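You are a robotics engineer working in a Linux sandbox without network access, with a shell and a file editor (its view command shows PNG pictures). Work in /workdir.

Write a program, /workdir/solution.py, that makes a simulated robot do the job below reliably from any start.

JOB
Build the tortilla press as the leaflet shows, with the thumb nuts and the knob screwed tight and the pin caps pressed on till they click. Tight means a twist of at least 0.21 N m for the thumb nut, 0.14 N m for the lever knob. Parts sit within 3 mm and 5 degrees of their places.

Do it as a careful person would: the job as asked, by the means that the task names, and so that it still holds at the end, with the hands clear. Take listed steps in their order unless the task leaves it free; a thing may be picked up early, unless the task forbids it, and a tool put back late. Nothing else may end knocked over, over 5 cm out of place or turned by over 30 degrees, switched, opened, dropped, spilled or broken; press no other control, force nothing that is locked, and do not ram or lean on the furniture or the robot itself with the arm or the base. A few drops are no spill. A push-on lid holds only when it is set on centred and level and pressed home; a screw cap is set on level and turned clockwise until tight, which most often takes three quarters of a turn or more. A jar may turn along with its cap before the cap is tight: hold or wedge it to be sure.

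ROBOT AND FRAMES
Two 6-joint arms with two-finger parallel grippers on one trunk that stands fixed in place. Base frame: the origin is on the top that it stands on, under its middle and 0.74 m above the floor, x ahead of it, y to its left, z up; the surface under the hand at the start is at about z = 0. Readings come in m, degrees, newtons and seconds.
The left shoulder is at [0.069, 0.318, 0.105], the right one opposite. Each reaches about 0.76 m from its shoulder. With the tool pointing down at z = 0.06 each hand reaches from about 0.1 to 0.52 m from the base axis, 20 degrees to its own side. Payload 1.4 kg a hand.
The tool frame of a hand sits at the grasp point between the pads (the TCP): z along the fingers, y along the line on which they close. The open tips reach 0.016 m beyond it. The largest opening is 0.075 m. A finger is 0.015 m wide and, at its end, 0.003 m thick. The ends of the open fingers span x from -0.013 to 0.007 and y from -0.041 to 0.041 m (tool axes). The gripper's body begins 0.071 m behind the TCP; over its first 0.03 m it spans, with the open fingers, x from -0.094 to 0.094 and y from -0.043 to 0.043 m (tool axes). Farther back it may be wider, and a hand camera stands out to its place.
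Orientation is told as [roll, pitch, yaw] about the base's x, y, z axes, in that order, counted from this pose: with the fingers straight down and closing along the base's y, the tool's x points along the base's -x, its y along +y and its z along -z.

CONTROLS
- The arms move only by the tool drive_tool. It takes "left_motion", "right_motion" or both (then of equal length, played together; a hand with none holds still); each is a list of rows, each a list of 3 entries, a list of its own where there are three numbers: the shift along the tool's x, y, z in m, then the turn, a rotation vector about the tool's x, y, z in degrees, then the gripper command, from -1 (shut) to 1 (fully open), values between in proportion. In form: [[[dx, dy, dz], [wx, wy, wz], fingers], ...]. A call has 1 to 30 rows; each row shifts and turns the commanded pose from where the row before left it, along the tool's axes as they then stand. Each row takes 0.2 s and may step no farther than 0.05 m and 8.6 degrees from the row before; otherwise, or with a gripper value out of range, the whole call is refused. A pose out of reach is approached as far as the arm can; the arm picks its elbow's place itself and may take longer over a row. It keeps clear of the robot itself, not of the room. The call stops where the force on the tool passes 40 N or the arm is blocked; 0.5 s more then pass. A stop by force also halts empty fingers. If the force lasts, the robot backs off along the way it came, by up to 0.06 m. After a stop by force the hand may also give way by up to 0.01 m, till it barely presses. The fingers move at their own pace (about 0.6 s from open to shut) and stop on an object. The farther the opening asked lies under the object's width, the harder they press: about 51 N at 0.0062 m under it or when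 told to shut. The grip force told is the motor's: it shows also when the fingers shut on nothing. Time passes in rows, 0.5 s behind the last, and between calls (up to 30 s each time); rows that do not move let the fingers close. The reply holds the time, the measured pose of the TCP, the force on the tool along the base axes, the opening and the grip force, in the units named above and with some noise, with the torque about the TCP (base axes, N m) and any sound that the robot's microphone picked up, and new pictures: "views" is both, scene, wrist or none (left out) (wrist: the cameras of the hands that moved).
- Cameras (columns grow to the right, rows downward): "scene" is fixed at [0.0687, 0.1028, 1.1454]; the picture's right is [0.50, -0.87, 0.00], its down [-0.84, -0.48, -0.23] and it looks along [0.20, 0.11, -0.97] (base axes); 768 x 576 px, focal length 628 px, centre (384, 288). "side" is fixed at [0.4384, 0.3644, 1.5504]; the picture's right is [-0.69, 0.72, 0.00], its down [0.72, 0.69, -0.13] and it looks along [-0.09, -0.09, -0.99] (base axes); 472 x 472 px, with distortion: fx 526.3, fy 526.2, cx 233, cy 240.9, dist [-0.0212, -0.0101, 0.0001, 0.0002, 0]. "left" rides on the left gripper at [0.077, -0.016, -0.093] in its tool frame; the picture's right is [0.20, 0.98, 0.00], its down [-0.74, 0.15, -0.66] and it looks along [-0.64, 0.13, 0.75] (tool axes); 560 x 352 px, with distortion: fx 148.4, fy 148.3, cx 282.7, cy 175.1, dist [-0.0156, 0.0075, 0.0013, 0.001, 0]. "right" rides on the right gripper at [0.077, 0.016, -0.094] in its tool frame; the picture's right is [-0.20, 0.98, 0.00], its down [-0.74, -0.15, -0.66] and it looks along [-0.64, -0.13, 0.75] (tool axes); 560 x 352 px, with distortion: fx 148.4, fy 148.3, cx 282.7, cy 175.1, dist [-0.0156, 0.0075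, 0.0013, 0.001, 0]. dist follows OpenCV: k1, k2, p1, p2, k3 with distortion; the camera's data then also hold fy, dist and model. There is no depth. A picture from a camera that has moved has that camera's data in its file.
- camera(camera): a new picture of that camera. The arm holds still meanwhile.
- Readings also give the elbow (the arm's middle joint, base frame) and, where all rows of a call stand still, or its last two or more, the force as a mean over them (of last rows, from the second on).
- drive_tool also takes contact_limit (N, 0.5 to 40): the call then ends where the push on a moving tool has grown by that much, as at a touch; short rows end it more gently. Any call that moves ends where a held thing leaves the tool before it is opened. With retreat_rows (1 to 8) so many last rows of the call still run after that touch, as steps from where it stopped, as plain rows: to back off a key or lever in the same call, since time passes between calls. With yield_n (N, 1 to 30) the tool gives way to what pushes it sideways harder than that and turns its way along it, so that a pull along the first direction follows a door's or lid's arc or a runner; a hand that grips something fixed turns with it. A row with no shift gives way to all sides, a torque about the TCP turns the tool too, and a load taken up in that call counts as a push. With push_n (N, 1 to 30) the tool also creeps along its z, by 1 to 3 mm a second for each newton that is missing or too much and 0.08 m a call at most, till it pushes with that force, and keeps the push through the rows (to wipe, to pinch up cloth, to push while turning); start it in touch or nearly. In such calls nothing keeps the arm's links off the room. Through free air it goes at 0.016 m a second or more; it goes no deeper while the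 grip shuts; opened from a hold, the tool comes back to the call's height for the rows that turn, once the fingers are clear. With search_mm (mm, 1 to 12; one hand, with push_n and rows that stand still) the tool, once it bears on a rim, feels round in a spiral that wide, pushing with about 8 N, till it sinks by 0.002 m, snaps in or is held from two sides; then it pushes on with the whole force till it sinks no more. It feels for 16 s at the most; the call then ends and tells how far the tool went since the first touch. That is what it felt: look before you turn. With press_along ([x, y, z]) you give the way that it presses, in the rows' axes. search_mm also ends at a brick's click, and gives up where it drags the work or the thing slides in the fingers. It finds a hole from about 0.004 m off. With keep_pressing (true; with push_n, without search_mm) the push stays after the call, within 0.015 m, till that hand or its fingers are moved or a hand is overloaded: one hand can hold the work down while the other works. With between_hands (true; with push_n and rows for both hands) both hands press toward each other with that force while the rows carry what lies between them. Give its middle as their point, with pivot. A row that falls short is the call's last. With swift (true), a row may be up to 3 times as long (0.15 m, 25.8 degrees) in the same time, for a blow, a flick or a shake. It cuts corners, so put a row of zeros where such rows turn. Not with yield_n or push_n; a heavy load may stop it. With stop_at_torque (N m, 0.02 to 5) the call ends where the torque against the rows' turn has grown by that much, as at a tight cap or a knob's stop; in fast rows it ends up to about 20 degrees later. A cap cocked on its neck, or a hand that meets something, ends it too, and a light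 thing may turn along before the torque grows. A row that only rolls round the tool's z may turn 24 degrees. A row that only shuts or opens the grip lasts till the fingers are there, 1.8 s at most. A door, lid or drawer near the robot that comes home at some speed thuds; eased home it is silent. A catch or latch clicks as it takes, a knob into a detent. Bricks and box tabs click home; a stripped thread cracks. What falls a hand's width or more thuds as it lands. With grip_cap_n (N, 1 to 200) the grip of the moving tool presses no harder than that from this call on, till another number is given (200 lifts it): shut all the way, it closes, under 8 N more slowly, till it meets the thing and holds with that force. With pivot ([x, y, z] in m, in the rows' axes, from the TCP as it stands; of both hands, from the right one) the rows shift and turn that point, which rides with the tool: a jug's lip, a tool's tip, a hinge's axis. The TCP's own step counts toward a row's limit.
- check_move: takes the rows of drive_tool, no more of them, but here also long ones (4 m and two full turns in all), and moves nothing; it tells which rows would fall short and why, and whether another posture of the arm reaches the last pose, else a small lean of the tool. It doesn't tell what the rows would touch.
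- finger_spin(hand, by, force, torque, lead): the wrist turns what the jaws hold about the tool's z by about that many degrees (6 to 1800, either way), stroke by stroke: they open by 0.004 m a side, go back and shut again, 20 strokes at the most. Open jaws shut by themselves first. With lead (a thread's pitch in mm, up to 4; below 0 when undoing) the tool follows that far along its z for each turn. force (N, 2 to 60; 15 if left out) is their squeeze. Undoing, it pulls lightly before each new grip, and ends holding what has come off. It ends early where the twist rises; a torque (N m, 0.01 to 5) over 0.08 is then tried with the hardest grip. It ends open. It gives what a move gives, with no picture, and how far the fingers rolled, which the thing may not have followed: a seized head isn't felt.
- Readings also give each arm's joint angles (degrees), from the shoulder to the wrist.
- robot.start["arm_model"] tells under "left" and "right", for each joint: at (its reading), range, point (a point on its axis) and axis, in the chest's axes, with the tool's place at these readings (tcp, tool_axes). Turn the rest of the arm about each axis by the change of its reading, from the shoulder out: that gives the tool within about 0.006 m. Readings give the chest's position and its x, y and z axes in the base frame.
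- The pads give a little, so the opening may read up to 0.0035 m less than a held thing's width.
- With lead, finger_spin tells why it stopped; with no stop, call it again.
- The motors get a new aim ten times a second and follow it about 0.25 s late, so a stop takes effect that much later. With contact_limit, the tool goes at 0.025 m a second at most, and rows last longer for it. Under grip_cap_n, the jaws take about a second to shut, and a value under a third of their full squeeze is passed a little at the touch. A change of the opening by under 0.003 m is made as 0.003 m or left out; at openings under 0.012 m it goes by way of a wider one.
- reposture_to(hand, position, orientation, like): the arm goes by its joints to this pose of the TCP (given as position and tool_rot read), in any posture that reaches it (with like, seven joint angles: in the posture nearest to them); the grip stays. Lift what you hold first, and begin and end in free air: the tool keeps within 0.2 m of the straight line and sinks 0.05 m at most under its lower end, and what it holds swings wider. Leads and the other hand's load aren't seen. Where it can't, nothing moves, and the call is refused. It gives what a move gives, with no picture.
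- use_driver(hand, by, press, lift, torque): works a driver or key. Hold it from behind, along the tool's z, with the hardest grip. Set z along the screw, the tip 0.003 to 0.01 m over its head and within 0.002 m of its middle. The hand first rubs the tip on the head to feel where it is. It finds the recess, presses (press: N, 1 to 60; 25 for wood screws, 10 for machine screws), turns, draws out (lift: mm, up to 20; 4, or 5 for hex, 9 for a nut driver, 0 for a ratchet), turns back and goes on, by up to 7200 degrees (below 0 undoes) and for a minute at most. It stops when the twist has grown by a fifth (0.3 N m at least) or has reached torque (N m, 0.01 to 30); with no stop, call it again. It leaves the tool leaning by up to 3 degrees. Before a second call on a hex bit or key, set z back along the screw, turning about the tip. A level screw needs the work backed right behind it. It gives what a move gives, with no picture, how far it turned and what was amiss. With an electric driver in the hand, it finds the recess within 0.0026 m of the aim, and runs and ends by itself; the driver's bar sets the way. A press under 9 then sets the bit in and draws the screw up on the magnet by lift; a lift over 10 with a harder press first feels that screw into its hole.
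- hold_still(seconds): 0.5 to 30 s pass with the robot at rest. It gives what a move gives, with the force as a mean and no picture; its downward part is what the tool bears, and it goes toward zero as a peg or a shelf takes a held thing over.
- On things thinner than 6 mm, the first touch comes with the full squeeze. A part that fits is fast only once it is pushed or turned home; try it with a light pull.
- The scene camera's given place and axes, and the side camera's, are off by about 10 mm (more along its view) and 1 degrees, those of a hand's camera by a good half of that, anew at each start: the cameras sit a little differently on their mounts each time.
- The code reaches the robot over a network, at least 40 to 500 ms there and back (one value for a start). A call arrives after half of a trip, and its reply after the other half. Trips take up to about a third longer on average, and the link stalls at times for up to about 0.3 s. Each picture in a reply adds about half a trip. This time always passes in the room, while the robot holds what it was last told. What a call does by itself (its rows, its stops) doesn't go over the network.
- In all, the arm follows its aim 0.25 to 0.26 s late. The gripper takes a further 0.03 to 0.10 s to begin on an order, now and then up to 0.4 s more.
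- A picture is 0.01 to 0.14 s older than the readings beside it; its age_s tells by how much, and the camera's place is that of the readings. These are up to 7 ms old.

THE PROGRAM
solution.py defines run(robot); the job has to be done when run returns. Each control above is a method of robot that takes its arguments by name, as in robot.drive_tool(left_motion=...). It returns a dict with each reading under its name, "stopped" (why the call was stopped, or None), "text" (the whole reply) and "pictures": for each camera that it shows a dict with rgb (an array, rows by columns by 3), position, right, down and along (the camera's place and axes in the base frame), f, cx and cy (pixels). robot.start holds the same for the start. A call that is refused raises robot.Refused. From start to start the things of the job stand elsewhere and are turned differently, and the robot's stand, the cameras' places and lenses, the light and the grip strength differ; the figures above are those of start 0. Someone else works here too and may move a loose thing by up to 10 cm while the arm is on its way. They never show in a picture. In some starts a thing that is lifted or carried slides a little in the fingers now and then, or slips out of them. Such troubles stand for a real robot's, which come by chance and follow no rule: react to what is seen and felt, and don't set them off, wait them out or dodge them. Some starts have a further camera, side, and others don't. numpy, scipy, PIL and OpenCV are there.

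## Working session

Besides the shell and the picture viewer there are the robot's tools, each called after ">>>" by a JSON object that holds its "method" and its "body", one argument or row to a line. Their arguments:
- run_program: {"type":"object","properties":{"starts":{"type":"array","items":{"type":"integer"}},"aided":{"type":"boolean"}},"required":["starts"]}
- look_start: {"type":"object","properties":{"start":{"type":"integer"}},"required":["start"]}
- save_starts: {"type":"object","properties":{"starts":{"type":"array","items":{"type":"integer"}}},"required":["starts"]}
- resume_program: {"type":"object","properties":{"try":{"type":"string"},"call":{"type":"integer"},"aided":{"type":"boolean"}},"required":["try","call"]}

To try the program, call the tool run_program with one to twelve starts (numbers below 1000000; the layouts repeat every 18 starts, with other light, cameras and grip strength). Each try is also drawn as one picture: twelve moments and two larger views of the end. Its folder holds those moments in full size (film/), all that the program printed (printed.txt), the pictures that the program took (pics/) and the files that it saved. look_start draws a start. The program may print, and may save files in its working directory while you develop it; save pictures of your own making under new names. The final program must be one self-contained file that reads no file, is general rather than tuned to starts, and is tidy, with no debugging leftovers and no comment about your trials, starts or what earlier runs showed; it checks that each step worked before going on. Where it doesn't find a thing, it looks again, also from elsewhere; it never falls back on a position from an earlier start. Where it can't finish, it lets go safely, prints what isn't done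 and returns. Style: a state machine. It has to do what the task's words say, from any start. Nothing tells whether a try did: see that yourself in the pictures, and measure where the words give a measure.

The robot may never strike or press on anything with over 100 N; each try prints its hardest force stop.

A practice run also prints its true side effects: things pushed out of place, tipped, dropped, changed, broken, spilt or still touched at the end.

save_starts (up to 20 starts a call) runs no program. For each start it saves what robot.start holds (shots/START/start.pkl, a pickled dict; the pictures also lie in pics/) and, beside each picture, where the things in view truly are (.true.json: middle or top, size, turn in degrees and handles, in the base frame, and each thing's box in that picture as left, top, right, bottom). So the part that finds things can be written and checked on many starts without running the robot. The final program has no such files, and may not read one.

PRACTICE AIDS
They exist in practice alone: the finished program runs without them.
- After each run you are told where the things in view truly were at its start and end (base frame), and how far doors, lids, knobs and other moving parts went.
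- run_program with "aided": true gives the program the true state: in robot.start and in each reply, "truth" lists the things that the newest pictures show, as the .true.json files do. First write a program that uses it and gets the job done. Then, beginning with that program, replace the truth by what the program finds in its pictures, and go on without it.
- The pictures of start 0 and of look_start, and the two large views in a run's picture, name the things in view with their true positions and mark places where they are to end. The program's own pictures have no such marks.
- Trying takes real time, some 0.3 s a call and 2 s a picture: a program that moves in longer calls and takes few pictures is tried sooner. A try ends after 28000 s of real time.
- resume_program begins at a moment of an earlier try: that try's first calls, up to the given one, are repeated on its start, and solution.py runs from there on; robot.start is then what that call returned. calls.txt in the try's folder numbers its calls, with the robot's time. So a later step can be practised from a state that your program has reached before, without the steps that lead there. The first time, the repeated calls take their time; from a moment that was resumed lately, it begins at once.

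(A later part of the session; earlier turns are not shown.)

```bash
cd /workdir; wc -l src/*.py dev/hook.py dev/x16.py
```

```text
   136 src/s01_math.py
   298 src/s02_shapes.py
   231 src/s03_vision.py
   129 src/s04_belief.py
   214 src/s05_arm.py
   176 src/s06_space.py
   135 src/s07_grips.py
   255 src/s08_rig.py
   413 src/s09_search.py
   206 src/s10_plan.py
   188 src/s11_skills.py
   389 src/s12_job.py
   103 dev/hook.py
    49 dev/x16.py
  2922 total
```

```bash
cd /workdir; cat src/s11_skills.py
```

```text
# ---------------------------------------------------------------------------------------------
# Picking, placing, pressing and screwing
# ---------------------------------------------------------------------------------------------

THREAD_RUN, THREAD_PITCH = 0.006, 0.001
TIGHT = {"nut": 0.3, "knob": 0.2}
CLUTCH_GRIP, FULL_GRIP = 18, 200
WIGGLE = (0.4, -0.4, 0.4, -0.4, 0.4, -0.4, 0.35, -0.25, 0.12, 0)
LEAD, HARDEST_PUSH = 0.012, 6


class Hands(Planner):
    def drive(self, plans, **options):
        stopped = super().drive(plans, **options)
        for arm in self.arms:
            if arm.held and arm.width < (min(HANDLING[arm.held.kind].widths) - 8) * MM:
                thing = self.unload(arm, None)
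                self.forget(thing)
                raise Trouble(f"the {thing.kind} slipped out of the fingers")
        return stopped

    def feel(self, arm, thing):
        """Checks that the shut fingers have the thing between them."""
        misses = arm.width / MM - np.array(HANDLING[thing.kind].widths)
        if misses.max() < -12:
            self.forget(thing)
        if not np.any((misses > -5) & (misses < 3)):
            raise Trouble(f"the fingers closed to {arm.width:.4f} m on the {thing.kind}")

    def unload(self, arm, parent):
        thing, arm.held, arm.joints.load = arm.held, None, []
        thing.hand_to(parent)
        return thing

    def close_in(self, arm, thing, grip, way, distance):
        """From that far off along way, looks once more and brings the open fingers round a thing."""
        self.settle(arm, raised(thing.pose @ grip, 0.8 * distance, way), 2 * MM, tries=2)
        self.look(arm, thing)
        if self.slide(arm, raised(thing.pose @ grip, 0.003, way)):
            raise Trouble(f"the hand met something on its way to the {thing.kind}")
        self.settle(arm, thing.pose @ grip, 1 * MM, tries=3)

    def squeeze(self, arm, thing):
        if self.drive({arm: [(arm.aim, SHUT)] * 2}, grip_cap_n=FULL_GRIP):
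            raise Trouble("the fingers were stopped")
        self.feel(arm, thing)

    def grasp(self, arm, thing, grip, way):
        """Takes a thing into the hand, from the hover over it."""
        self.close_in(arm, thing, grip, way, HOVER)
        self.squeeze(arm, thing)
        slip = untwist(inv(arm.hand.pose) @ thing.pose @ grip) * (1, 0, 1, 0, 1, 0)
        thing.put(arm.hand, twist(slip) @ inv(squared(grip)), spread(0.01, 0.01))
        thing.blur(thing.looseness((0.8, 0.3, 0.6), (0.7, 1.5, 0.7), arm.hand.pose @ shift(z=0.008)))
        centre = apply(thing.local, CENTRES_OF_MASS.get(thing.kind, thing.shape.middle))
        arm.held, arm.joints.load = thing, [(6, centre, MASSES[thing.kind] * GRAVITY)]

    def take_hold(self, arm, thing, grip):
        """Grips a pin's head or a cap where it sits."""
        way = -(thing.pose @ grip)[:3, 2]
        thing.blur(spread((0.3, 3, 0.3), (0.5, 5, 0.5)))
        self.travel(arm, self.reach(arm, raised(thing.pose @ grip, HOVER, way)), HANDLING[thing.kind].width + WIDE)
        self.look(arm, thing, thing.parent)
        self.close_in(arm, thing, grip, way, HOVER)
        self.squeeze(arm, thing)

    def let_go(self, arm, parent=None):
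        """Eases off and opens the fingers a little."""
        if arm.held:
            self.unload(arm, parent)
        plan = self.rows_through(arm, [arm.q], 0.01)
        aim = plan[-1][0]
        self.drive({arm: plan + [(aim, arm.opening)] + [(aim, min(arm.width + NARROW + 1 * MM, FULL_OPENING))] * 2})

    def draw_off(self, arm, way):
        """Moves straight out along way or, where that is cramped, along the way with the most room."""
        aside = [unit(ring(disc(1, corners=8), slope)) for slope in (1, 0.15)]
        ways = np.vstack([way, Z, -arm.hand.pose[:3, 2], *aside])
        poses = raised(arm.hand.pose, np.linspace(0, HOVER, 8)[1:], ways[:, None])
        qs = arm.solve(poses)
        reached = np.cumprod(arm.slack(qs) > 0, 1) > 0
        scores = np.full(reached.shape, -1 * MM)
        scores[reached] = np.minimum(self.space(arm).clearance(qs[reached]), 2 * MM)
        best = (scores.sum(1) + 6 * MM * (np.arange(len(ways)) == 0)).argmax()
        if reached[best, 0] and self.slide(arm, poses[best][reached[best]][-1]):
            raise Trouble(f"the {arm.name} hand did not come free")

    def holding_at(self, arm, T):
        return T @ inv(arm.held.local)

    def align(self, arm, viewers, anchor, seat, *guides):
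        """Looks and corrects until the held part stands at seat in anchor's frame."""
        for _ in range(4):
            for viewer in viewers:
                self.look(viewer, arm.held, anchor, *guides)
            T = self.holding_at(arm, anchor.pose @ seat)
            if self.miss(arm, T) < 0.7 * MM:
                return
            self.settle(arm, T, 0.7 * MM, tries=3)

    def wiggle_to(self, arm, T, push=None):
        """Goes over to a pose near by under a fading wiggle; may push with a force as well."""
        q = self.reach(arm, T)
        shares = np.minimum(np.arange(1, len(WIGGLE) + 1) / 6, 1)
        aims = arm.aim + np.outer(shares, arm.command(q, push) - arm.aim) + np.outer(WIGGLE, quiet_dither(q))
        return self.drive({arm: [(aim, arm.opening) for aim in aims]})

    def short_of(self, arm, T, way):
        """How far the held part's keys have yet to go along way until the hand is at T."""
        keys = apply(arm.held.local, HANDLING[arm.held.kind].keys)
        return ((apply(T, keys) - apply(arm.hand.pose, keys)) @ way).max()

    def work_in(self, arm, T, way, rim):
        """Works the held part along way until the hand is at T; tells how far short it stays.

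        Stuck on the rim, which lies that far before T, it taps round about; past it, it pushes harder.
        """
        taps = list(T @ arm.held.local @ TAPS[arm.held.kind] @ inv(arm.held.local))
        force, short = 0.0, self.short_of(arm, T, way)
        while short > 1 * MM:
            aimed = max(short - LEAD, -0.002)
            if self.wiggle_to(arm, raised(T, aimed, -way), force * way):
                break
            before, short = short, self.short_of(arm, T, way)
            on_rim = short > rim - max(0.0025, rim / 7)
            if before - short > 0.003 and short - aimed < 0.0055:
                force = max(force - 1, 0)
            elif short < 0.0025 or (on_rim and not taps) or (force == HARDEST_PUSH and before - short < 1 * MM):
                break
            elif on_rim:
                T, force = taps.pop(0), 0.0
                self.wiggle_to(arm, raised(T, max(rim, short) + 0.003, -way))
                short = self.short_of(arm, T, way)
            else:
                force = min(force + 1.5, HARDEST_PUSH)
        return short

    def press_together(self, pushes):
        """Pushes each hand along its way, harder and harder, until a snap is heard."""
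        postures, snaps = {arm: arm.q for arm in pushes}, self.snaps

        def lean_in(force, rows):
            aims = {arm: arm.command(postures[arm], way * force) for arm, way in pushes.items()}
            rows = max(rows, *(int(np.abs(aims[arm] - arm.aim).sum() / 6) + 1 for arm in pushes))
            shares = np.r_[np.arange(1, rows + 1) / rows, 1, 1]
            return self.drive({arm: [(arm.aim + (aims[arm] - arm.aim) * share, arm.opening) for share in shares]
                               for arm in pushes})

        for force in (5, 10, 13, 15, 17, 19, 21):
            if lean_in(force, 4) or self.snaps > snaps:
                break
        lean_in(0, 8)

    def swing(self, arm, axis, grip, start, end, stride, opening):
        """A plan that turns the hand about the z of axis from one angle to another."""
        angles = np.linspace(start, end, 1 + max(1, int(np.ceil(abs(end - start) / stride))))[1:]
        return [(arm.command(q), opening) for q in self.reach(arm, axis @ turn(2, angles) @ grip)]

    def screw(self, strokes, thing, anchor, height):
        """Screws down the part between the fingers, which stands that high over its seat on anchor."""
        arm, grip, sweep = strokes.arm, strokes.grip, strokes.sweep
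        opening = HANDLING[thing.kind].width + WIDE
        turned = angle = 0.0

        def stroke(stride, length, **options):
            nonlocal turned, angle
            axis = raised(anchor.pose @ strokes.axis, max(height - turned / 360 * THREAD_PITCH, 0) - 0.5 * MM)
            if angle < -sweep + length / 2:
                back = self.swing(arm, raised(axis, 1 * MM), grip, angle, 0, 18, opening)
                if self.drive({arm: [(arm.aim, opening)] * 2 + back}, swift=True):
                    raise Trouble(f"the hand met something round the {thing.kind}")
                angle = 0.0
            plan = self.swing(arm, axis, grip, angle, max(angle - length, -sweep), stride, SHUT)
            stopped = self.drive({arm: [(arm.aim, SHUT)] + plan}, swift=stride > 8, **options)
            self.feel(arm, thing)
            done = (angle - heading(inv(axis) @ arm.hand.pose @ inv(grip)) + 30) % 360 - 30
            turned, angle = turned + done, angle - done
            return bool(stopped) and "torque" in stopped, done

        while turned < 3600 and not stroke(15, sweep, stop_at_torque=0.25, grip_cap_n=CLUTCH_GRIP)[0]:
            pass
        for _ in range(8):
            stopped, done = stroke(2, 56, stop_at_torque=TIGHT[thing.kind], grip_cap_n=FULL_GRIP)
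            if stopped and done < 12:
                return
        raise Trouble(f"the {thing.kind} does not get tight")
```

```bash
cd /workdir; cat src/s12_job.py; cat dev/x16.py dev/hook.py
```

```text
# ---------------------------------------------------------------------------------------------
# Fitting the parts to the press
# ---------------------------------------------------------------------------------------------

def thread_of(kind):
    """How far over its seat a part comes to rest before it is screwed down."""
    return THREAD_RUN if kind in SCREWED else 0.0


def sits(thing, T, above=0.0):
    """Whether a part is believed to be at T, or up to that far before it."""
    how = HANDLING[thing.kind]
    keys = how.keys[:1] if thing.kind in SWIVELLING else how.keys
    misses = apply(inv(T) @ thing.pose, keys) - keys
    along = misses @ how.way
    return along.max() < above + 0.0035 and norm(misses - np.outer(along, how.way)).max() < 0.006


class Fitter(Hands):
    """fitted holds the parts on the press by their step's name, and done counts the finished steps."""

    def __init__(self, robot):
        super().__init__(robot)
        self.base = next(thing for thing in self.missing if thing.kind == "base")
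        self.fitted, self.done = {"base": self.base}, 0

    @property
    def step(self):
        return LEAFLET[min(self.done, len(LEAFLET) - 1)]

    @property
    def anchor(self):
        return self.fitted[self.step.anchor]

    @property
    def pin(self):
        """The pin that this step's cap goes on."""
        return self.fitted[self.step.name.replace("cap", "pin")] if self.step.kind == "cap" else None

    def loose(self, kind):
        return [thing for thing in self.things if thing.kind == kind and thing.parent is None]

    def forget(self, thing):
        """A part that has gone from the press has to be fitted anew; the plate and the lever cannot go."""
        if thing.kind in SWIVELLING and thing in self.fitted.values():
            return thing.hand_to(self.base)
        super().forget(thing)
        for number, step in enumerate(LEAFLET):
            if self.fitted.get(step.name) is thing:
                del self.fitted[step.name]
                self.done = min(self.done, number)
        if thing is self.base:
            raise Trouble("the base is not where it was")

    def nudge(self, mm, *parts):
        """Allows that the base has been pushed, and those of parts that can swing swung, by about that much."""
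        self.base.blur(self.base.looseness((mm, mm, 0.01), (0.01, 0.01, mm / 3)))
        for part in parts:
            if part.kind in SWIVELLING:
                pivot = part.pose @ shift(*HANDLING[part.kind].keys[0])
                part.blur(part.looseness((mm / 3, mm / 3, 0.01), (0.01, 0.01, 0.6 * mm), pivot))

    def seat_near(self, T):
        """Of the like seats of this step's part on its anchor, the one that is turned most as T."""
        seats = self.step.seat @ HANDLING[self.step.kind].seat_turns
        return min(seats, key=lambda seat: apart(self.anchor.pose @ seat, T)[1])

    def square_up(self, thing):
        """Of a thing's like turns, counts from the one that stands upright and faces like the base."""
        turns = HANDLING[thing.kind].turns
        poses = inv(self.base.pose) @ thing.pose @ turns
        thing.rebase(turns[(2 * poses[:, 2, 2] + poses[:, 0, 0]).argmax()])

    def insert(self, arm, anchor, seat, travel):
        """Moves the held part from that far off to its seat on anchor; tells which hands looked on."""
        thing, how, other = arm.held, HANDLING[arm.held.kind], self.other(arm)
        hover, rest = raised(seat, travel, how.way), raised(seat, thread_of(thing.kind))
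        guides, viewers = [self.base], [arm]
        if thing.kind == "cap":
            guides, viewers = [self.base, self.pin], [other, arm]
        for attempt in range(3):
            if thing.kind in WATCHED or (attempt and thing.kind != "cap"):
                postures = self.line(arm, self.holding_at(arm, anchor.pose @ rest))
                if self.watch(other, thing, self.base, postures=postures):
                    viewers = [other, arm]
            self.nudge(1, anchor)
            self.align(arm, viewers, anchor, hover, *guides)
            short = self.work_in(arm, self.holding_at(arm, anchor.pose @ rest), -anchor.pose[:3, :3] @ how.way,
                                 travel - CLEARANCE - thread_of(thing.kind))
            for viewer in viewers:
                self.look(viewer, thing, self.base)
            droop = 0.0035 * (thing.kind in SWIVELLING)
            if short < 0.0035 + droop and sits(thing, anchor.pose @ rest, droop):
                return viewers
            self.slide(arm, self.holding_at(arm, anchor.pose @ hover), 0.005)
        raise Trouble(f"the {thing.kind} does not go into its place")

    def leave(self, arm, anchor):
        """Lets go of a part that is now on the press."""
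        thing = arm.held
        self.let_go(arm, anchor if anchor.kind in SWIVELLING else self.base)
        self.square_up(thing)
        self.nudge(0.3)
        thing.blur(thing.looseness(0.7, 0.5))
        self.draw_off(arm, Z if HANDLING[thing.kind].way is Z else -arm.hand.pose[:3, 2])

    def take_again(self, thing, anchor, seat, travel):
        """Grips a part that is on the press and moves it to seat; tells which hands looked on."""
        _, arm, _, grip, way, *_ = self.plan_regrip(thing)
        self.park(self.other(arm))
        self.travel(arm, self.reach(arm, raised(thing.pose @ grip, HOVER, way)), HANDLING[thing.kind].width + WIDE)
        self.look(arm, thing, self.base)
        self.grasp(arm, thing, grip, way)
        viewers = self.insert(arm, anchor, seat, travel)
        self.leave(arm, anchor)
        return viewers

    def check_seat(self, viewers, height):
        """Looks whether this step's part sits that high over its seat; if so, believes its fit."""
        thing, anchor = self.fitted[self.step.name], self.anchor
        for viewer in viewers:
            self.look(viewer, thing, thing.parent, self.base)
        place = anchor.pose @ raised(self.seat_near(thing.pose), height)
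        if sits(thing, place):
            offset, information = untwist(inv(thing.pose) @ place), np.linalg.inv(spread(*PLAY[thing.kind]))
            self.belief.absorb(anchor, thing, Fit(offset, information, information @ offset, 1, 1))

    def steady_pin(self, arm, T):
        """Has the other hand hold the pin's head, clear of this hand at T."""
        holds, costs = self.rate_pairs(arm, T[None], self.pin)
        if not np.isfinite(costs).any():
            raise Trouble("the other hand cannot hold the pin")
        other, hold = self.other(arm), holds[costs.argmin()]
        if not np.isfinite(self.space(other, without=[self.pin]).rate(hold, -hold[:3, 2], HOVER)):
            self.park(arm)
        self.take_hold(other, self.pin, inv(self.pin.pose) @ hold)

    def press_cap(self, arm):
        """Presses the cap in one hand and its pin in the other together; the other then lets go."""
        other, way = self.other(arm), self.anchor.pose[:3, 1]
        self.press_together({arm: way, other: -way})
        self.nudge(2)
        self.let_go(other)
        self.draw_off(other, -other.hand.pose[:3, 2])


# ---------------------------------------------------------------------------------------------
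# The job as a state machine: each state returns the next one
# ---------------------------------------------------------------------------------------------

ATTEMPTS_A_STEP = 20
STRAIGHT, STRAIGHT_ENOUGH = 0.0012, 0.0025


class Job(Fitter):
    def __init__(self, robot):
        super().__init__(robot)
        self.attempts, self.tight, self.move = 0, False, None

    def run(self, state):
        while state:
            try:
                state = state()
            except (Trouble, np.linalg.LinAlgError) as trouble:
                print(f"{self.step.name}: {trouble}")
                for arm in self.arms:
                    arm.mishaps.append(arm.hand.pose)
                self.attempts += 1
                state = self.recover
            if self.attempts > ATTEMPTS_A_STEP:
                state = self.give_up()

    def survey(self):
        """Finds the parts and measures them from close by."""
        for arm in self.arms:
            self.wrist_picture(arm)
        self.tour(lambda: self.missing)
        for arm in self.arms:
            self.base.seen_close = False
            self.inspect(self.base, [arm])
        if self.base in self.missing:
            raise Trouble("the base is not to be found")
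        for thing in sorted(self.things, key=lambda thing: -thing.centre[1]):
            if thing.kind != "leaflet" and thing.parent is None:
                self.inspect(thing, self.nearest_arms(thing))
        return self.next_step

    def next_step(self):
        """Picks the state that takes the present step further."""
        if self.done == len(LEAFLET):
            return self.finish
        if self.base in self.missing:
            return self.survey
        thing = self.fitted.get(self.step.name)
        if thing is None:
            return self.choose
        if thing.kind == "cap":
            return self.review if self.snaps else self.press
        if self.tight:
            return self.review if thing.kind == "knob" else self.tick_off
        if not sits(thing, self.anchor.pose @ self.seat_near(thing.pose), thread_of(thing.kind)):
            return self.refit
        return self.tighten if thing.kind in SCREWED else self.tick_off

    def tick_off(self):
        print(f"{self.step.name}: done")
        self.done += 1
        self.attempts, self.snaps, self.tight = 0, 0, False
        for arm in self.arms:
            arm.mishaps.clear()
        return self.next_step

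    def choose(self):
        """Looks for this step's part and plans its move."""
        kind = self.step.kind
        self.attempts += 1
        self.scan_with("scene")
        self.seek(kind, lambda: not self.loose(kind))
        for thing in self.loose(kind):
            self.inspect(thing, self.nearest_arms(thing))
        if not self.loose(kind):
            raise Trouble(f"no {kind} is to be found")
        self.move = self.plan_move(self.loose(kind), self.anchor.pose @ self.step.seat, self.pin)
        return self.fetch

    def fetch(self):
        """Picks the part up, unless it or its neighbours turn out to lie elsewhere."""
        _, arm, thing, grip, way, *_ = self.move
        opening, expected, missing = HANDLING[thing.kind].width + WIDE, thing.pose, len(self.missing)
        self.park(self.other(arm))
        self.travel(arm, self.reach(arm, raised(thing.pose @ grip, HOVER, way)), opening)
        if not self.look(arm, thing, others=5):
            arm.mishaps.append(thing.pose @ grip)
            if thing in self.things:
                self.forget(thing)
        if len(self.missing) > missing:
            self.scan_with(arm)
            return self.choose
        distance, angle = apart(expected, thing.pose)
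        room = self.space(arm, opening, [thing]).rate(thing.pose @ grip, way, HOVER)
        if distance > 0.008 or angle > 6 or not np.isfinite(room):
            return self.choose
        self.grasp(arm, thing, grip, way)
        self.draw_off(arm, way)
        self.look(arm, thing)
        return self.set_down if self.move.is_relay else self.fit

    def set_down(self):
        """Puts the held part on the table."""
        _, arm, thing, _, _, place, _ = self.move
        self.travel(arm, self.reach(arm, self.holding_at(arm, raised(place, 0.02))))
        self.look(arm, thing, others=4)
        self.settle(arm, self.holding_at(arm, raised(place, 0.012)), 2 * MM, tries=2)
        self.wiggle_to(arm, self.holding_at(arm, raised(place, -0.002)))
        if self.short_of(arm, self.holding_at(arm, place), -Z) > 0.005:
            raise Trouble(f"something is in the way under the {thing.kind}")
        self.let_go(arm)
        self.square_up(thing)
        lying = GUISES[thing.kind].lying
        thing.put(None, shift(*thing.pose[:2, 3]) @ turn(2, heading(thing.pose)) @ lying, spread(0.01, 0.01))
        thing.blur(thing.looseness((3, 3, 0.15), (0.05, 0.05, 2)))
        self.draw_off(arm, Z)
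        self.look(arm, thing)
        return self.next_step

    def fit(self):
        """Brings the held part to its seat; a cap is pressed on at once."""
        _, arm, thing, _, _, place, _ = self.move
        how, anchor, seat = HANDLING[thing.kind], self.anchor, self.seat_near(place)
        if self.pin:
            self.steady_pin(arm, self.holding_at(arm, anchor.pose @ seat))
        self.travel(arm, self.reach(arm, self.holding_at(arm, anchor.pose @ raised(seat, how.travel, how.way))))
        viewers = self.insert(arm, anchor, seat, how.travel)
        self.fitted[self.step.name] = thing
        if self.pin:
            self.press_cap(arm)
        self.leave(arm, anchor)
        self.check_seat(viewers, thread_of(thing.kind))
        return self.next_step

    def refit(self):
        """Takes a part again that has not stayed in its place."""
        thing = self.fitted[self.step.name]
        self.attempts += 1
        viewers = self.take_again(thing, self.anchor, self.seat_near(thing.pose), HANDLING[thing.kind].travel)
        self.check_seat(viewers, thread_of(thing.kind))
        return self.next_step

    def tighten(self):
        """Screws down a nut or the knob that stands on its thread."""
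        thing, anchor = self.fitted[self.step.name], self.anchor
        height = np.clip((inv(anchor.pose @ self.step.seat) @ thing.pose)[2, 3], 0, THREAD_RUN)
        strokes = self.plan_strokes(thing, anchor.pose @ self.step.seat)
        strokes = strokes._replace(axis=inv(anchor.pose) @ strokes.axis)
        arm = strokes.arm
        grip = inv(thing.pose) @ anchor.pose @ raised(strokes.axis, height) @ strokes.grip
        self.park(self.other(arm))
        self.travel(arm, self.reach(arm, raised(thing.pose @ grip, 0.02)), HANDLING[thing.kind].width + WIDE)
        self.look(arm, thing, self.base)
        self.close_in(arm, thing, grip, Z, 0.02)
        self.screw(strokes, thing, anchor, height)
        self.tight = True
        self.let_go(arm)
        thing.local = thing.local @ shift(z=-height)
        thing.blur(thing.looseness((0.3, 0.3, 3), 0.3))
        self.nudge(2, anchor)
        self.draw_off(arm, Z)
        self.check_seat([arm], 0)
        if not sits(thing, anchor.pose @ self.seat_near(thing.pose)):
            self.tight = False
            raise Trouble(f"the {thing.kind} has jammed over its seat")
        return self.next_step

    def press(self):
        """Takes a loose cap and its pin anew, with the stiffest holds, and presses them together."""
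        cap = self.fitted[self.step.name]
        arm = min(self.arms, key=lambda arm: arm.side * self.anchor.pose[1, 1])
        poses, costs = self.rate_holds(arm, cap)
        costs = costs + self.rate_pairs(arm, poses, self.pin)[1].min(0, initial=np.inf)
        if not np.isfinite(costs).any():
            raise Trouble("the hands cannot hold the cap and its pin")
        self.park(arm)
        self.steady_pin(arm, poses[costs.argmin()])
        self.take_hold(arm, cap, inv(cap.pose) @ poses[costs.argmin()])
        self.press_cap(arm)
        self.let_go(arm)
        self.draw_off(arm, -arm.hand.pose[:3, 2])
        if not self.snaps:
            raise Trouble("the cap does not click")
        return self.next_step

    def review(self):
        """Sets the plate or the lever straight if this step has swung it about its pin."""
        step = [step for step in LEAFLET[:self.done] if step.kind in SWIVELLING][-1]
        thing, (pivot, end) = self.fitted[step.name], HANDLING[step.kind].keys
        self.nudge(2.5, thing)
        seen = False
        for arm in self.arms:
            self.watch(arm, thing, self.base, key=1)
            seen |= self.look(arm, thing, self.base)
        if not seen:
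            raise Trouble(f"the {thing.kind} is not to be seen")
        seat = inv(self.base.pose) @ thing.pose
        aside = apply(inv(step.seat) @ seat, end)[1]
        if abs(aside) < min(STRAIGHT * (1 + self.attempts / 8), STRAIGHT_ENOUGH):
            return self.tick_off
        self.attempts += 2
        swing = shift(*pivot) @ turn(2, aside / (pivot - end)[0] / DEG) @ shift(*-pivot)
        self.take_again(thing, self.base, seat @ swing, 0.002)
        return self.review

    def recover(self):
        """Frees both hands, putting down what they carry."""
        for arm in self.arms:
            if arm.opening == SHUT and arm.held in (None, *self.fitted.values()):
                self.let_go(arm, self.anchor if arm.held and arm.held.kind in ("pad", "knob") else self.base)
                self.draw_off(arm, -arm.hand.pose[:3, 2])
        for arm in self.arms:
            if arm.held:
                self.set_fingers(arm, SHUT)
                self.look(arm, arm.held)
                self.scan_with("scene")
                self.move = self.plan_set_down(arm)
                return self.set_down
        return self.next_step

    def finish(self):
        for arm in self.arms:
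            self.park(arm)
        print("The tortilla press is built.")

    def give_up(self):
        """Puts down what the hands hold and draws them back."""
        for arm in self.arms:
            with suppress(Trouble):
                if arm.held not in (None, *self.fitted.values()):
                    self.move = self.plan_set_down(arm)
                    self.set_down()
            with suppress(Trouble):
                if arm.opening == SHUT:
                    self.let_go(arm)
                    self.draw_off(arm, Z)
                self.park(arm)
        print("Not done:", ", ".join(step.name for step in LEAFLET[self.done:]) or "drawing the hands back")


def run(robot):
    job = Job(robot)
    job.run(job.survey)
# whole job with checkpoints at each tick_off / survey end
def _wrap(name):
    f=getattr(Job,name)
    def g(self):
        L('STATE',name,self.step.name); t0=time.process_time()
        try: r=f(self)
        except Trouble as e: L('TROUBLE',e); raise
        if name=='choose': m=self.move; L('MOVE',m.arm.name,round(m.cost,2),'relay' if m.is_relay else '',m.thing.centre/MM,'way',m.way,'grip',mmdeg(m.grip).round(0),f'{time.process_time()-t0:.1f}s')
        if name in('tick_off','survey','set_down','tighten') or (name=='fit' and self.step.kind in SCREWED+('cap',)): checkpoint(self,self,f'{name} done={self.done}')
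        if name=='finish': self.picture('scene'); [self.picture(a.name) for a in self.arms]
        if name=='tick_off' and self.done>=LAST: return None
        return r
    setattr(Job,name,g)
for _n in 'survey tick_off choose fetch set_down fit refit tighten press review recover finish give_up'.split(): _wrap(_n)
def _after(cls,name,report):
    f=getattr(cls,name)
    def g(self,*a,**k):
        t0=time.process_time(); r=f(self,*a,**k); report(self,r,time.process_time()-t0,*a,**k); return r
    setattr(cls,name,g)
_after(Finder,'watch',lambda s,r,t,arm,*a,**k:L('WATCH',arm.name,r,(inv(s.base.pose)@arm.camera.pose)[:3,3]/MM,f'{t:.1f}s'))
_after(Hands,'short_of',lambda s,r,t,arm,T,way:L('WORK',round(r/MM,1),mmdeg(inv(T@arm.held.local)@arm.held.pose)))
_after(Hands,'work_in',lambda s,r,t,*a:L('SHORT',round(r/MM,1)))
_after(Hands,'screw',lambda s,r,t,st,*a:L('SCREWED',st.arm.name,st.sweep,round(st.cost,2)))
_after(Fitter,'take_again',lambda s,r,t,thing,*a:L('RETAKEN',thing.kind))
_sits=sits
def sits(thing,T,above=0.0):
    r=_sits(thing,T,above); k=HANDLING[thing.kind].keys; who=sys._getframe(1).f_code.co_name
    if who in('insert','check_seat') or not r: L('SITS',who,r,round(norm(apply(inv(T)@thing.pose,k)-k).max()/MM,1),mmdeg(inv(T)@thing.pose))
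    return r
_look=Finder.look
def look(self,arm,*w,**k):
    r=_look(self,arm,*w,**k)
    if sys._getframe(1).f_code.co_name=='review':
        st=[s for s in LEAFLET if s.kind==w[0].kind][0]; L('ASIDE',arm.name,r,apply(inv(self.base.pose@st.seat)@w[0].pose,HANDLING[st.kind].keys)[:,1]/MM)
    return r
Finder.look=look
def run(robot):
    job=restore(robot)
    if job is None: job=Job(robot); state=job.survey
    else:
        if 'base' not in vars(job):
            job.base=job.fitted['base']; job.snaps=0; job.tight=False
            for n,a in(('wear pad','plate'),('knob','lever')):
                if n in job.fitted: job.fitted[n].hand_to(job.fitted[a])
        job.attempts=0; state=job.next_step
        if job.done==len(LEAFLET): job.done-=1; job.tight=True
    try: job.run(state)
    except Exception:
        import traceback; traceback.print_exc(file=_LOG); _LOG.flush(); raise

# ======================= development hook =======================
import os,sys,pickle,time,glob
np.set_printoptions(precision=2,suppress=True,linewidth=200)
_LOG=open('log.txt','w') if 'runs' in os.getcwd() else sys.stdout
DEV=dict(calls=0,pic=0,last=None,im=None,t=0)
def L(*a):
    print(f"[{DEV['calls']} {DEV['t']:.0f}s]",*a,file=_LOG); _LOG.flush()
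def mmdeg(T): d=untwist(T); return np.r_[d[:3]/MM,d[3:]/DEG]
_call=Rig.call
def call(self,control,**kw):
    DEV['calls']+=1
    r=_call(self,control,**kw); DEV['t']=r['t']
    if control!='camera':
        s=control
        for a in self.arms:
            if a.name+'_motion' in kw or kw.get('hand')==a.name:
                s+=f" {a.name[0]} n={len(kw.get(a.name+'_motion',[]))} p={a.hand.pose[:3,3]/MM} lag={(a.as_read(a.q)[:3,3]-a.as_read(a.aim-(a.command(a.q)-a.q))[:3,3])/MM} dq={a.q-a.aim} F={r[a.name+'_wrist_force']} M={r[a.name+'_wrist_torque']} w={a.width/MM:.1f}/{r[a.name+'_finger_force']}"
                with open('joints.txt','a') as f: print(a.name,len(kw.get(a.name+'_motion',[])),-sum(f[2][2] for f in a.joints.load)/9.81,int(a.aim_known),*a.q,*a.aim,*r[a.name+'_wrist_force'],*r[a.name+'_wrist_torque'],file=f)
        extra=[l for l in r['text'].split('\n') if not l.startswith(('left_','right_','left joints allow','right joints allow','t:','chest','stops so far'))]
        L(s,{k:v for k,v in kw.items() if 'motion' not in k and control!='reposture_to'} or '',r['stopped'] or '',' | '.join(extra)[:300])
    return r
Rig.call=call
_picture=Rig.picture
def picture(self,camera):
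    DEV['calls']+=1; r=self.robot.camera(camera=camera); p=Picture(r['pictures'][camera])
    with open(f"view{DEV['calls']:04d}.pkl",'wb') as f: pickle.dump(dict(camera=camera,data={k:v for k,v in r['pictures'][camera].items() if k!='rgb'},truth=r.get('truth'),arms={a.name:(a.q,a.width,a.camera.pose,a.hand.pose,a.held and self.things.index(a.held)) for a in self.arms},things=[(t.kind,t.pose,t.parent is not None) for t in self.things]),f)
    DEV['truth']=r.get('truth')
    for a in self.arms:
        if a.name==camera:
            seat=inv(a.as_read(a.q))@p.stated_pose; d=mmdeg(DEV.setdefault(camera,seat)@inv(seat))
            L('picture',camera)
    return p
Rig.picture=picture
def _flush():
    if DEV['im'] is not None: cv2.imwrite(DEV['name'],DEV['im'][...,::-1],[cv2.IMWRITE_JPEG_QUALITY,88])
_observe=Rig.observe
_fit_shape=fit_shape
def fit_shape(*a):
    f=_fit_shape(*a); DEV.setdefault('fits',[]).append(f); DEV['args']=a; return f
def observe(self,picture,viewer,thing,*a,**k):
    before=inv(viewer.pose)@thing.pose; t0=time.process_time(); DEV['fits']=[]
    fit=_observe(self,picture,viewer,thing,*a,**k); raw=fit or DEV['fits'][0]; _,shape,_,_,hidden=DEV['args']
    T=inv(viewer.pose)@thing.pose
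    if DEV['last'] is not picture:
        DEV['last']=picture; DEV['im']=cv2.resize(picture.rgb,None,fx=2,fy=2,interpolation=cv2.INTER_CUBIC); DEV['name']=f"ov{DEV['calls']:04d}_{picture.size[0]}.jpg"
    U=T if fit or not raw else before@twist(raw.offset)
    i,_=picture.outline(shape,U,hidden,gap=2)
    for u in picture.project(apply(U,shape.rounded(i,inv(U)[:3,3]))): cv2.circle(DEV['im'],(int((u[0]*2+.5)*8),int((u[1]*2+.5)*8)),5,(0,255,0) if fit else (255,0,255),-1,cv2.LINE_AA,3)
    _flush()
    P=self.belief.relation(viewer,thing)[2]
    L('   see',thing.kind,('OK' if fit is DEV['fits'][0] else 'MOVED') if fit else 'NO',' '.join(f'{r.score:.2f}/{r.size:.0f}' if r else '-' for r in DEV['fits']),'d',mmdeg(inv(before)@U).round(1),'sd',np.sqrt(np.diag(P))/np.r_[[MM]*3,[DEG]*3],f'{time.process_time()-t0:.2f}s')
    return fit
Rig.observe=observe
def _aided_things(rig,leaflet=None):
    for t in rig.robot.start['truth']:
        k,T=truth_pose(t)
        if k!='leaflet': add_thing(rig,k,T)
    if leaflet: add_thing(rig,'leaflet',shift(*leaflet[:2])@turn(2,leaflet[2])@shift(-0.0965)@turn(1,27),8)
def add_thing(rig,k,T,mm=2):
    th=Thing(rig.belief,k,T,spread(0.01,0.01)); th.blur(th.looseness((mm,mm,0.15),(0.05,0.05,mm*0.6))); rig.things.append(th); return th
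def truth_report(rig,*kinds):
    for t in rig.reply.get('truth',[]):
        k,T=truth_pose(t)
        if k in kinds: L('TRUTH',{a:b for a,b in t.items() if a not in('box',)})
class _P(pickle.Pickler):
    def persistent_id(self,o):
        if o is DEV.get('robot'): return 'robot'
        if isinstance(o,type) and globals().get(o.__name__) is o and o.__module__==__name__: return 'class:'+o.__name__
        return None
class _U(pickle.Unpickler):
    def persistent_load(self,i): return DEV['robot'] if i=='robot' else globals()[i[6:]]
def checkpoint(obj,rig,tag=''):
    rig.call('hold_still',seconds=0.5); DEV['robot']=rig.robot; keep=rig.reply; rig.reply={k:v for k,v in keep.items() if k!='pictures'}
    with open(f"cp{DEV['calls']:04d}_{DEV['t']:.2f}.pkl",'wb') as f: _P(f).dump((DEV['calls'],obj))
    rig.reply=keep; L('CHECKPOINT',tag)
def restore(robot):
    if robot.start['t']<0.5: return None
    DEV['robot']=robot; start=os.getcwd().split('_')[-1]
    files=sorted(f for f in glob.glob(f"/workdir/runs/*_{start}/cp*.pkl") if abs(float(f.split('_')[-1][:-4])-robot.start['t'])<0.011)
    DEV['calls'],obj=_U(open(files[-1],'rb')).load(); [setattr(a.joints,'load',[]) for a in obj.arms if not isinstance(a.joints.load,list)]; L('restored',files[-1]); return obj
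_drive=Rig.drive
def drive(self,plans,**o):
    q0={a:(a.q.copy(),a.aim.copy()) for a in plans}
    st=_drive(self,plans,**o)
    if st and 'torque' not in st:
        for a,p in plans.items():
            L('PLAN from',q0[a][0].round(1),'now',a.q.round(1)); [L('  row',i+1,x[0].round(1),(a.as_read(x[0])[:3,3]/MM).round(0)) for i,x in enumerate(p[:30])]
    return st
Rig.drive=drive
_forget=Finder.forget
def forget(self,t): L('FORGET',t.kind,t.centre/MM); _forget(self,t)
Finder.forget=forget
_scan=Finder.scan
def scan(self,*a,**k):
    before=list(self.missing); t0=time.process_time(); _scan(self,*a,**k)
    L('SCAN found',[(t.kind,(t.centre[:2]/MM).round().tolist()) for t in self.things if t in before],'missing',[t.kind for t in self.missing],f'{time.process_time()-t0:.1f}s')
Finder.scan=scan

_permits=Rig.permits
def permits(self,arm,qs):
    DEV['calls']+=1; r=self.robot.check_move(**{arm.name+'_motion':rows_for(arm,[(q,arm.opening) for q in qs])}); L('ASK',arm.name,qs[-1].round(),r['text'][:120]); return 'fall short' not in r['text']
Rig.permits=permits
```

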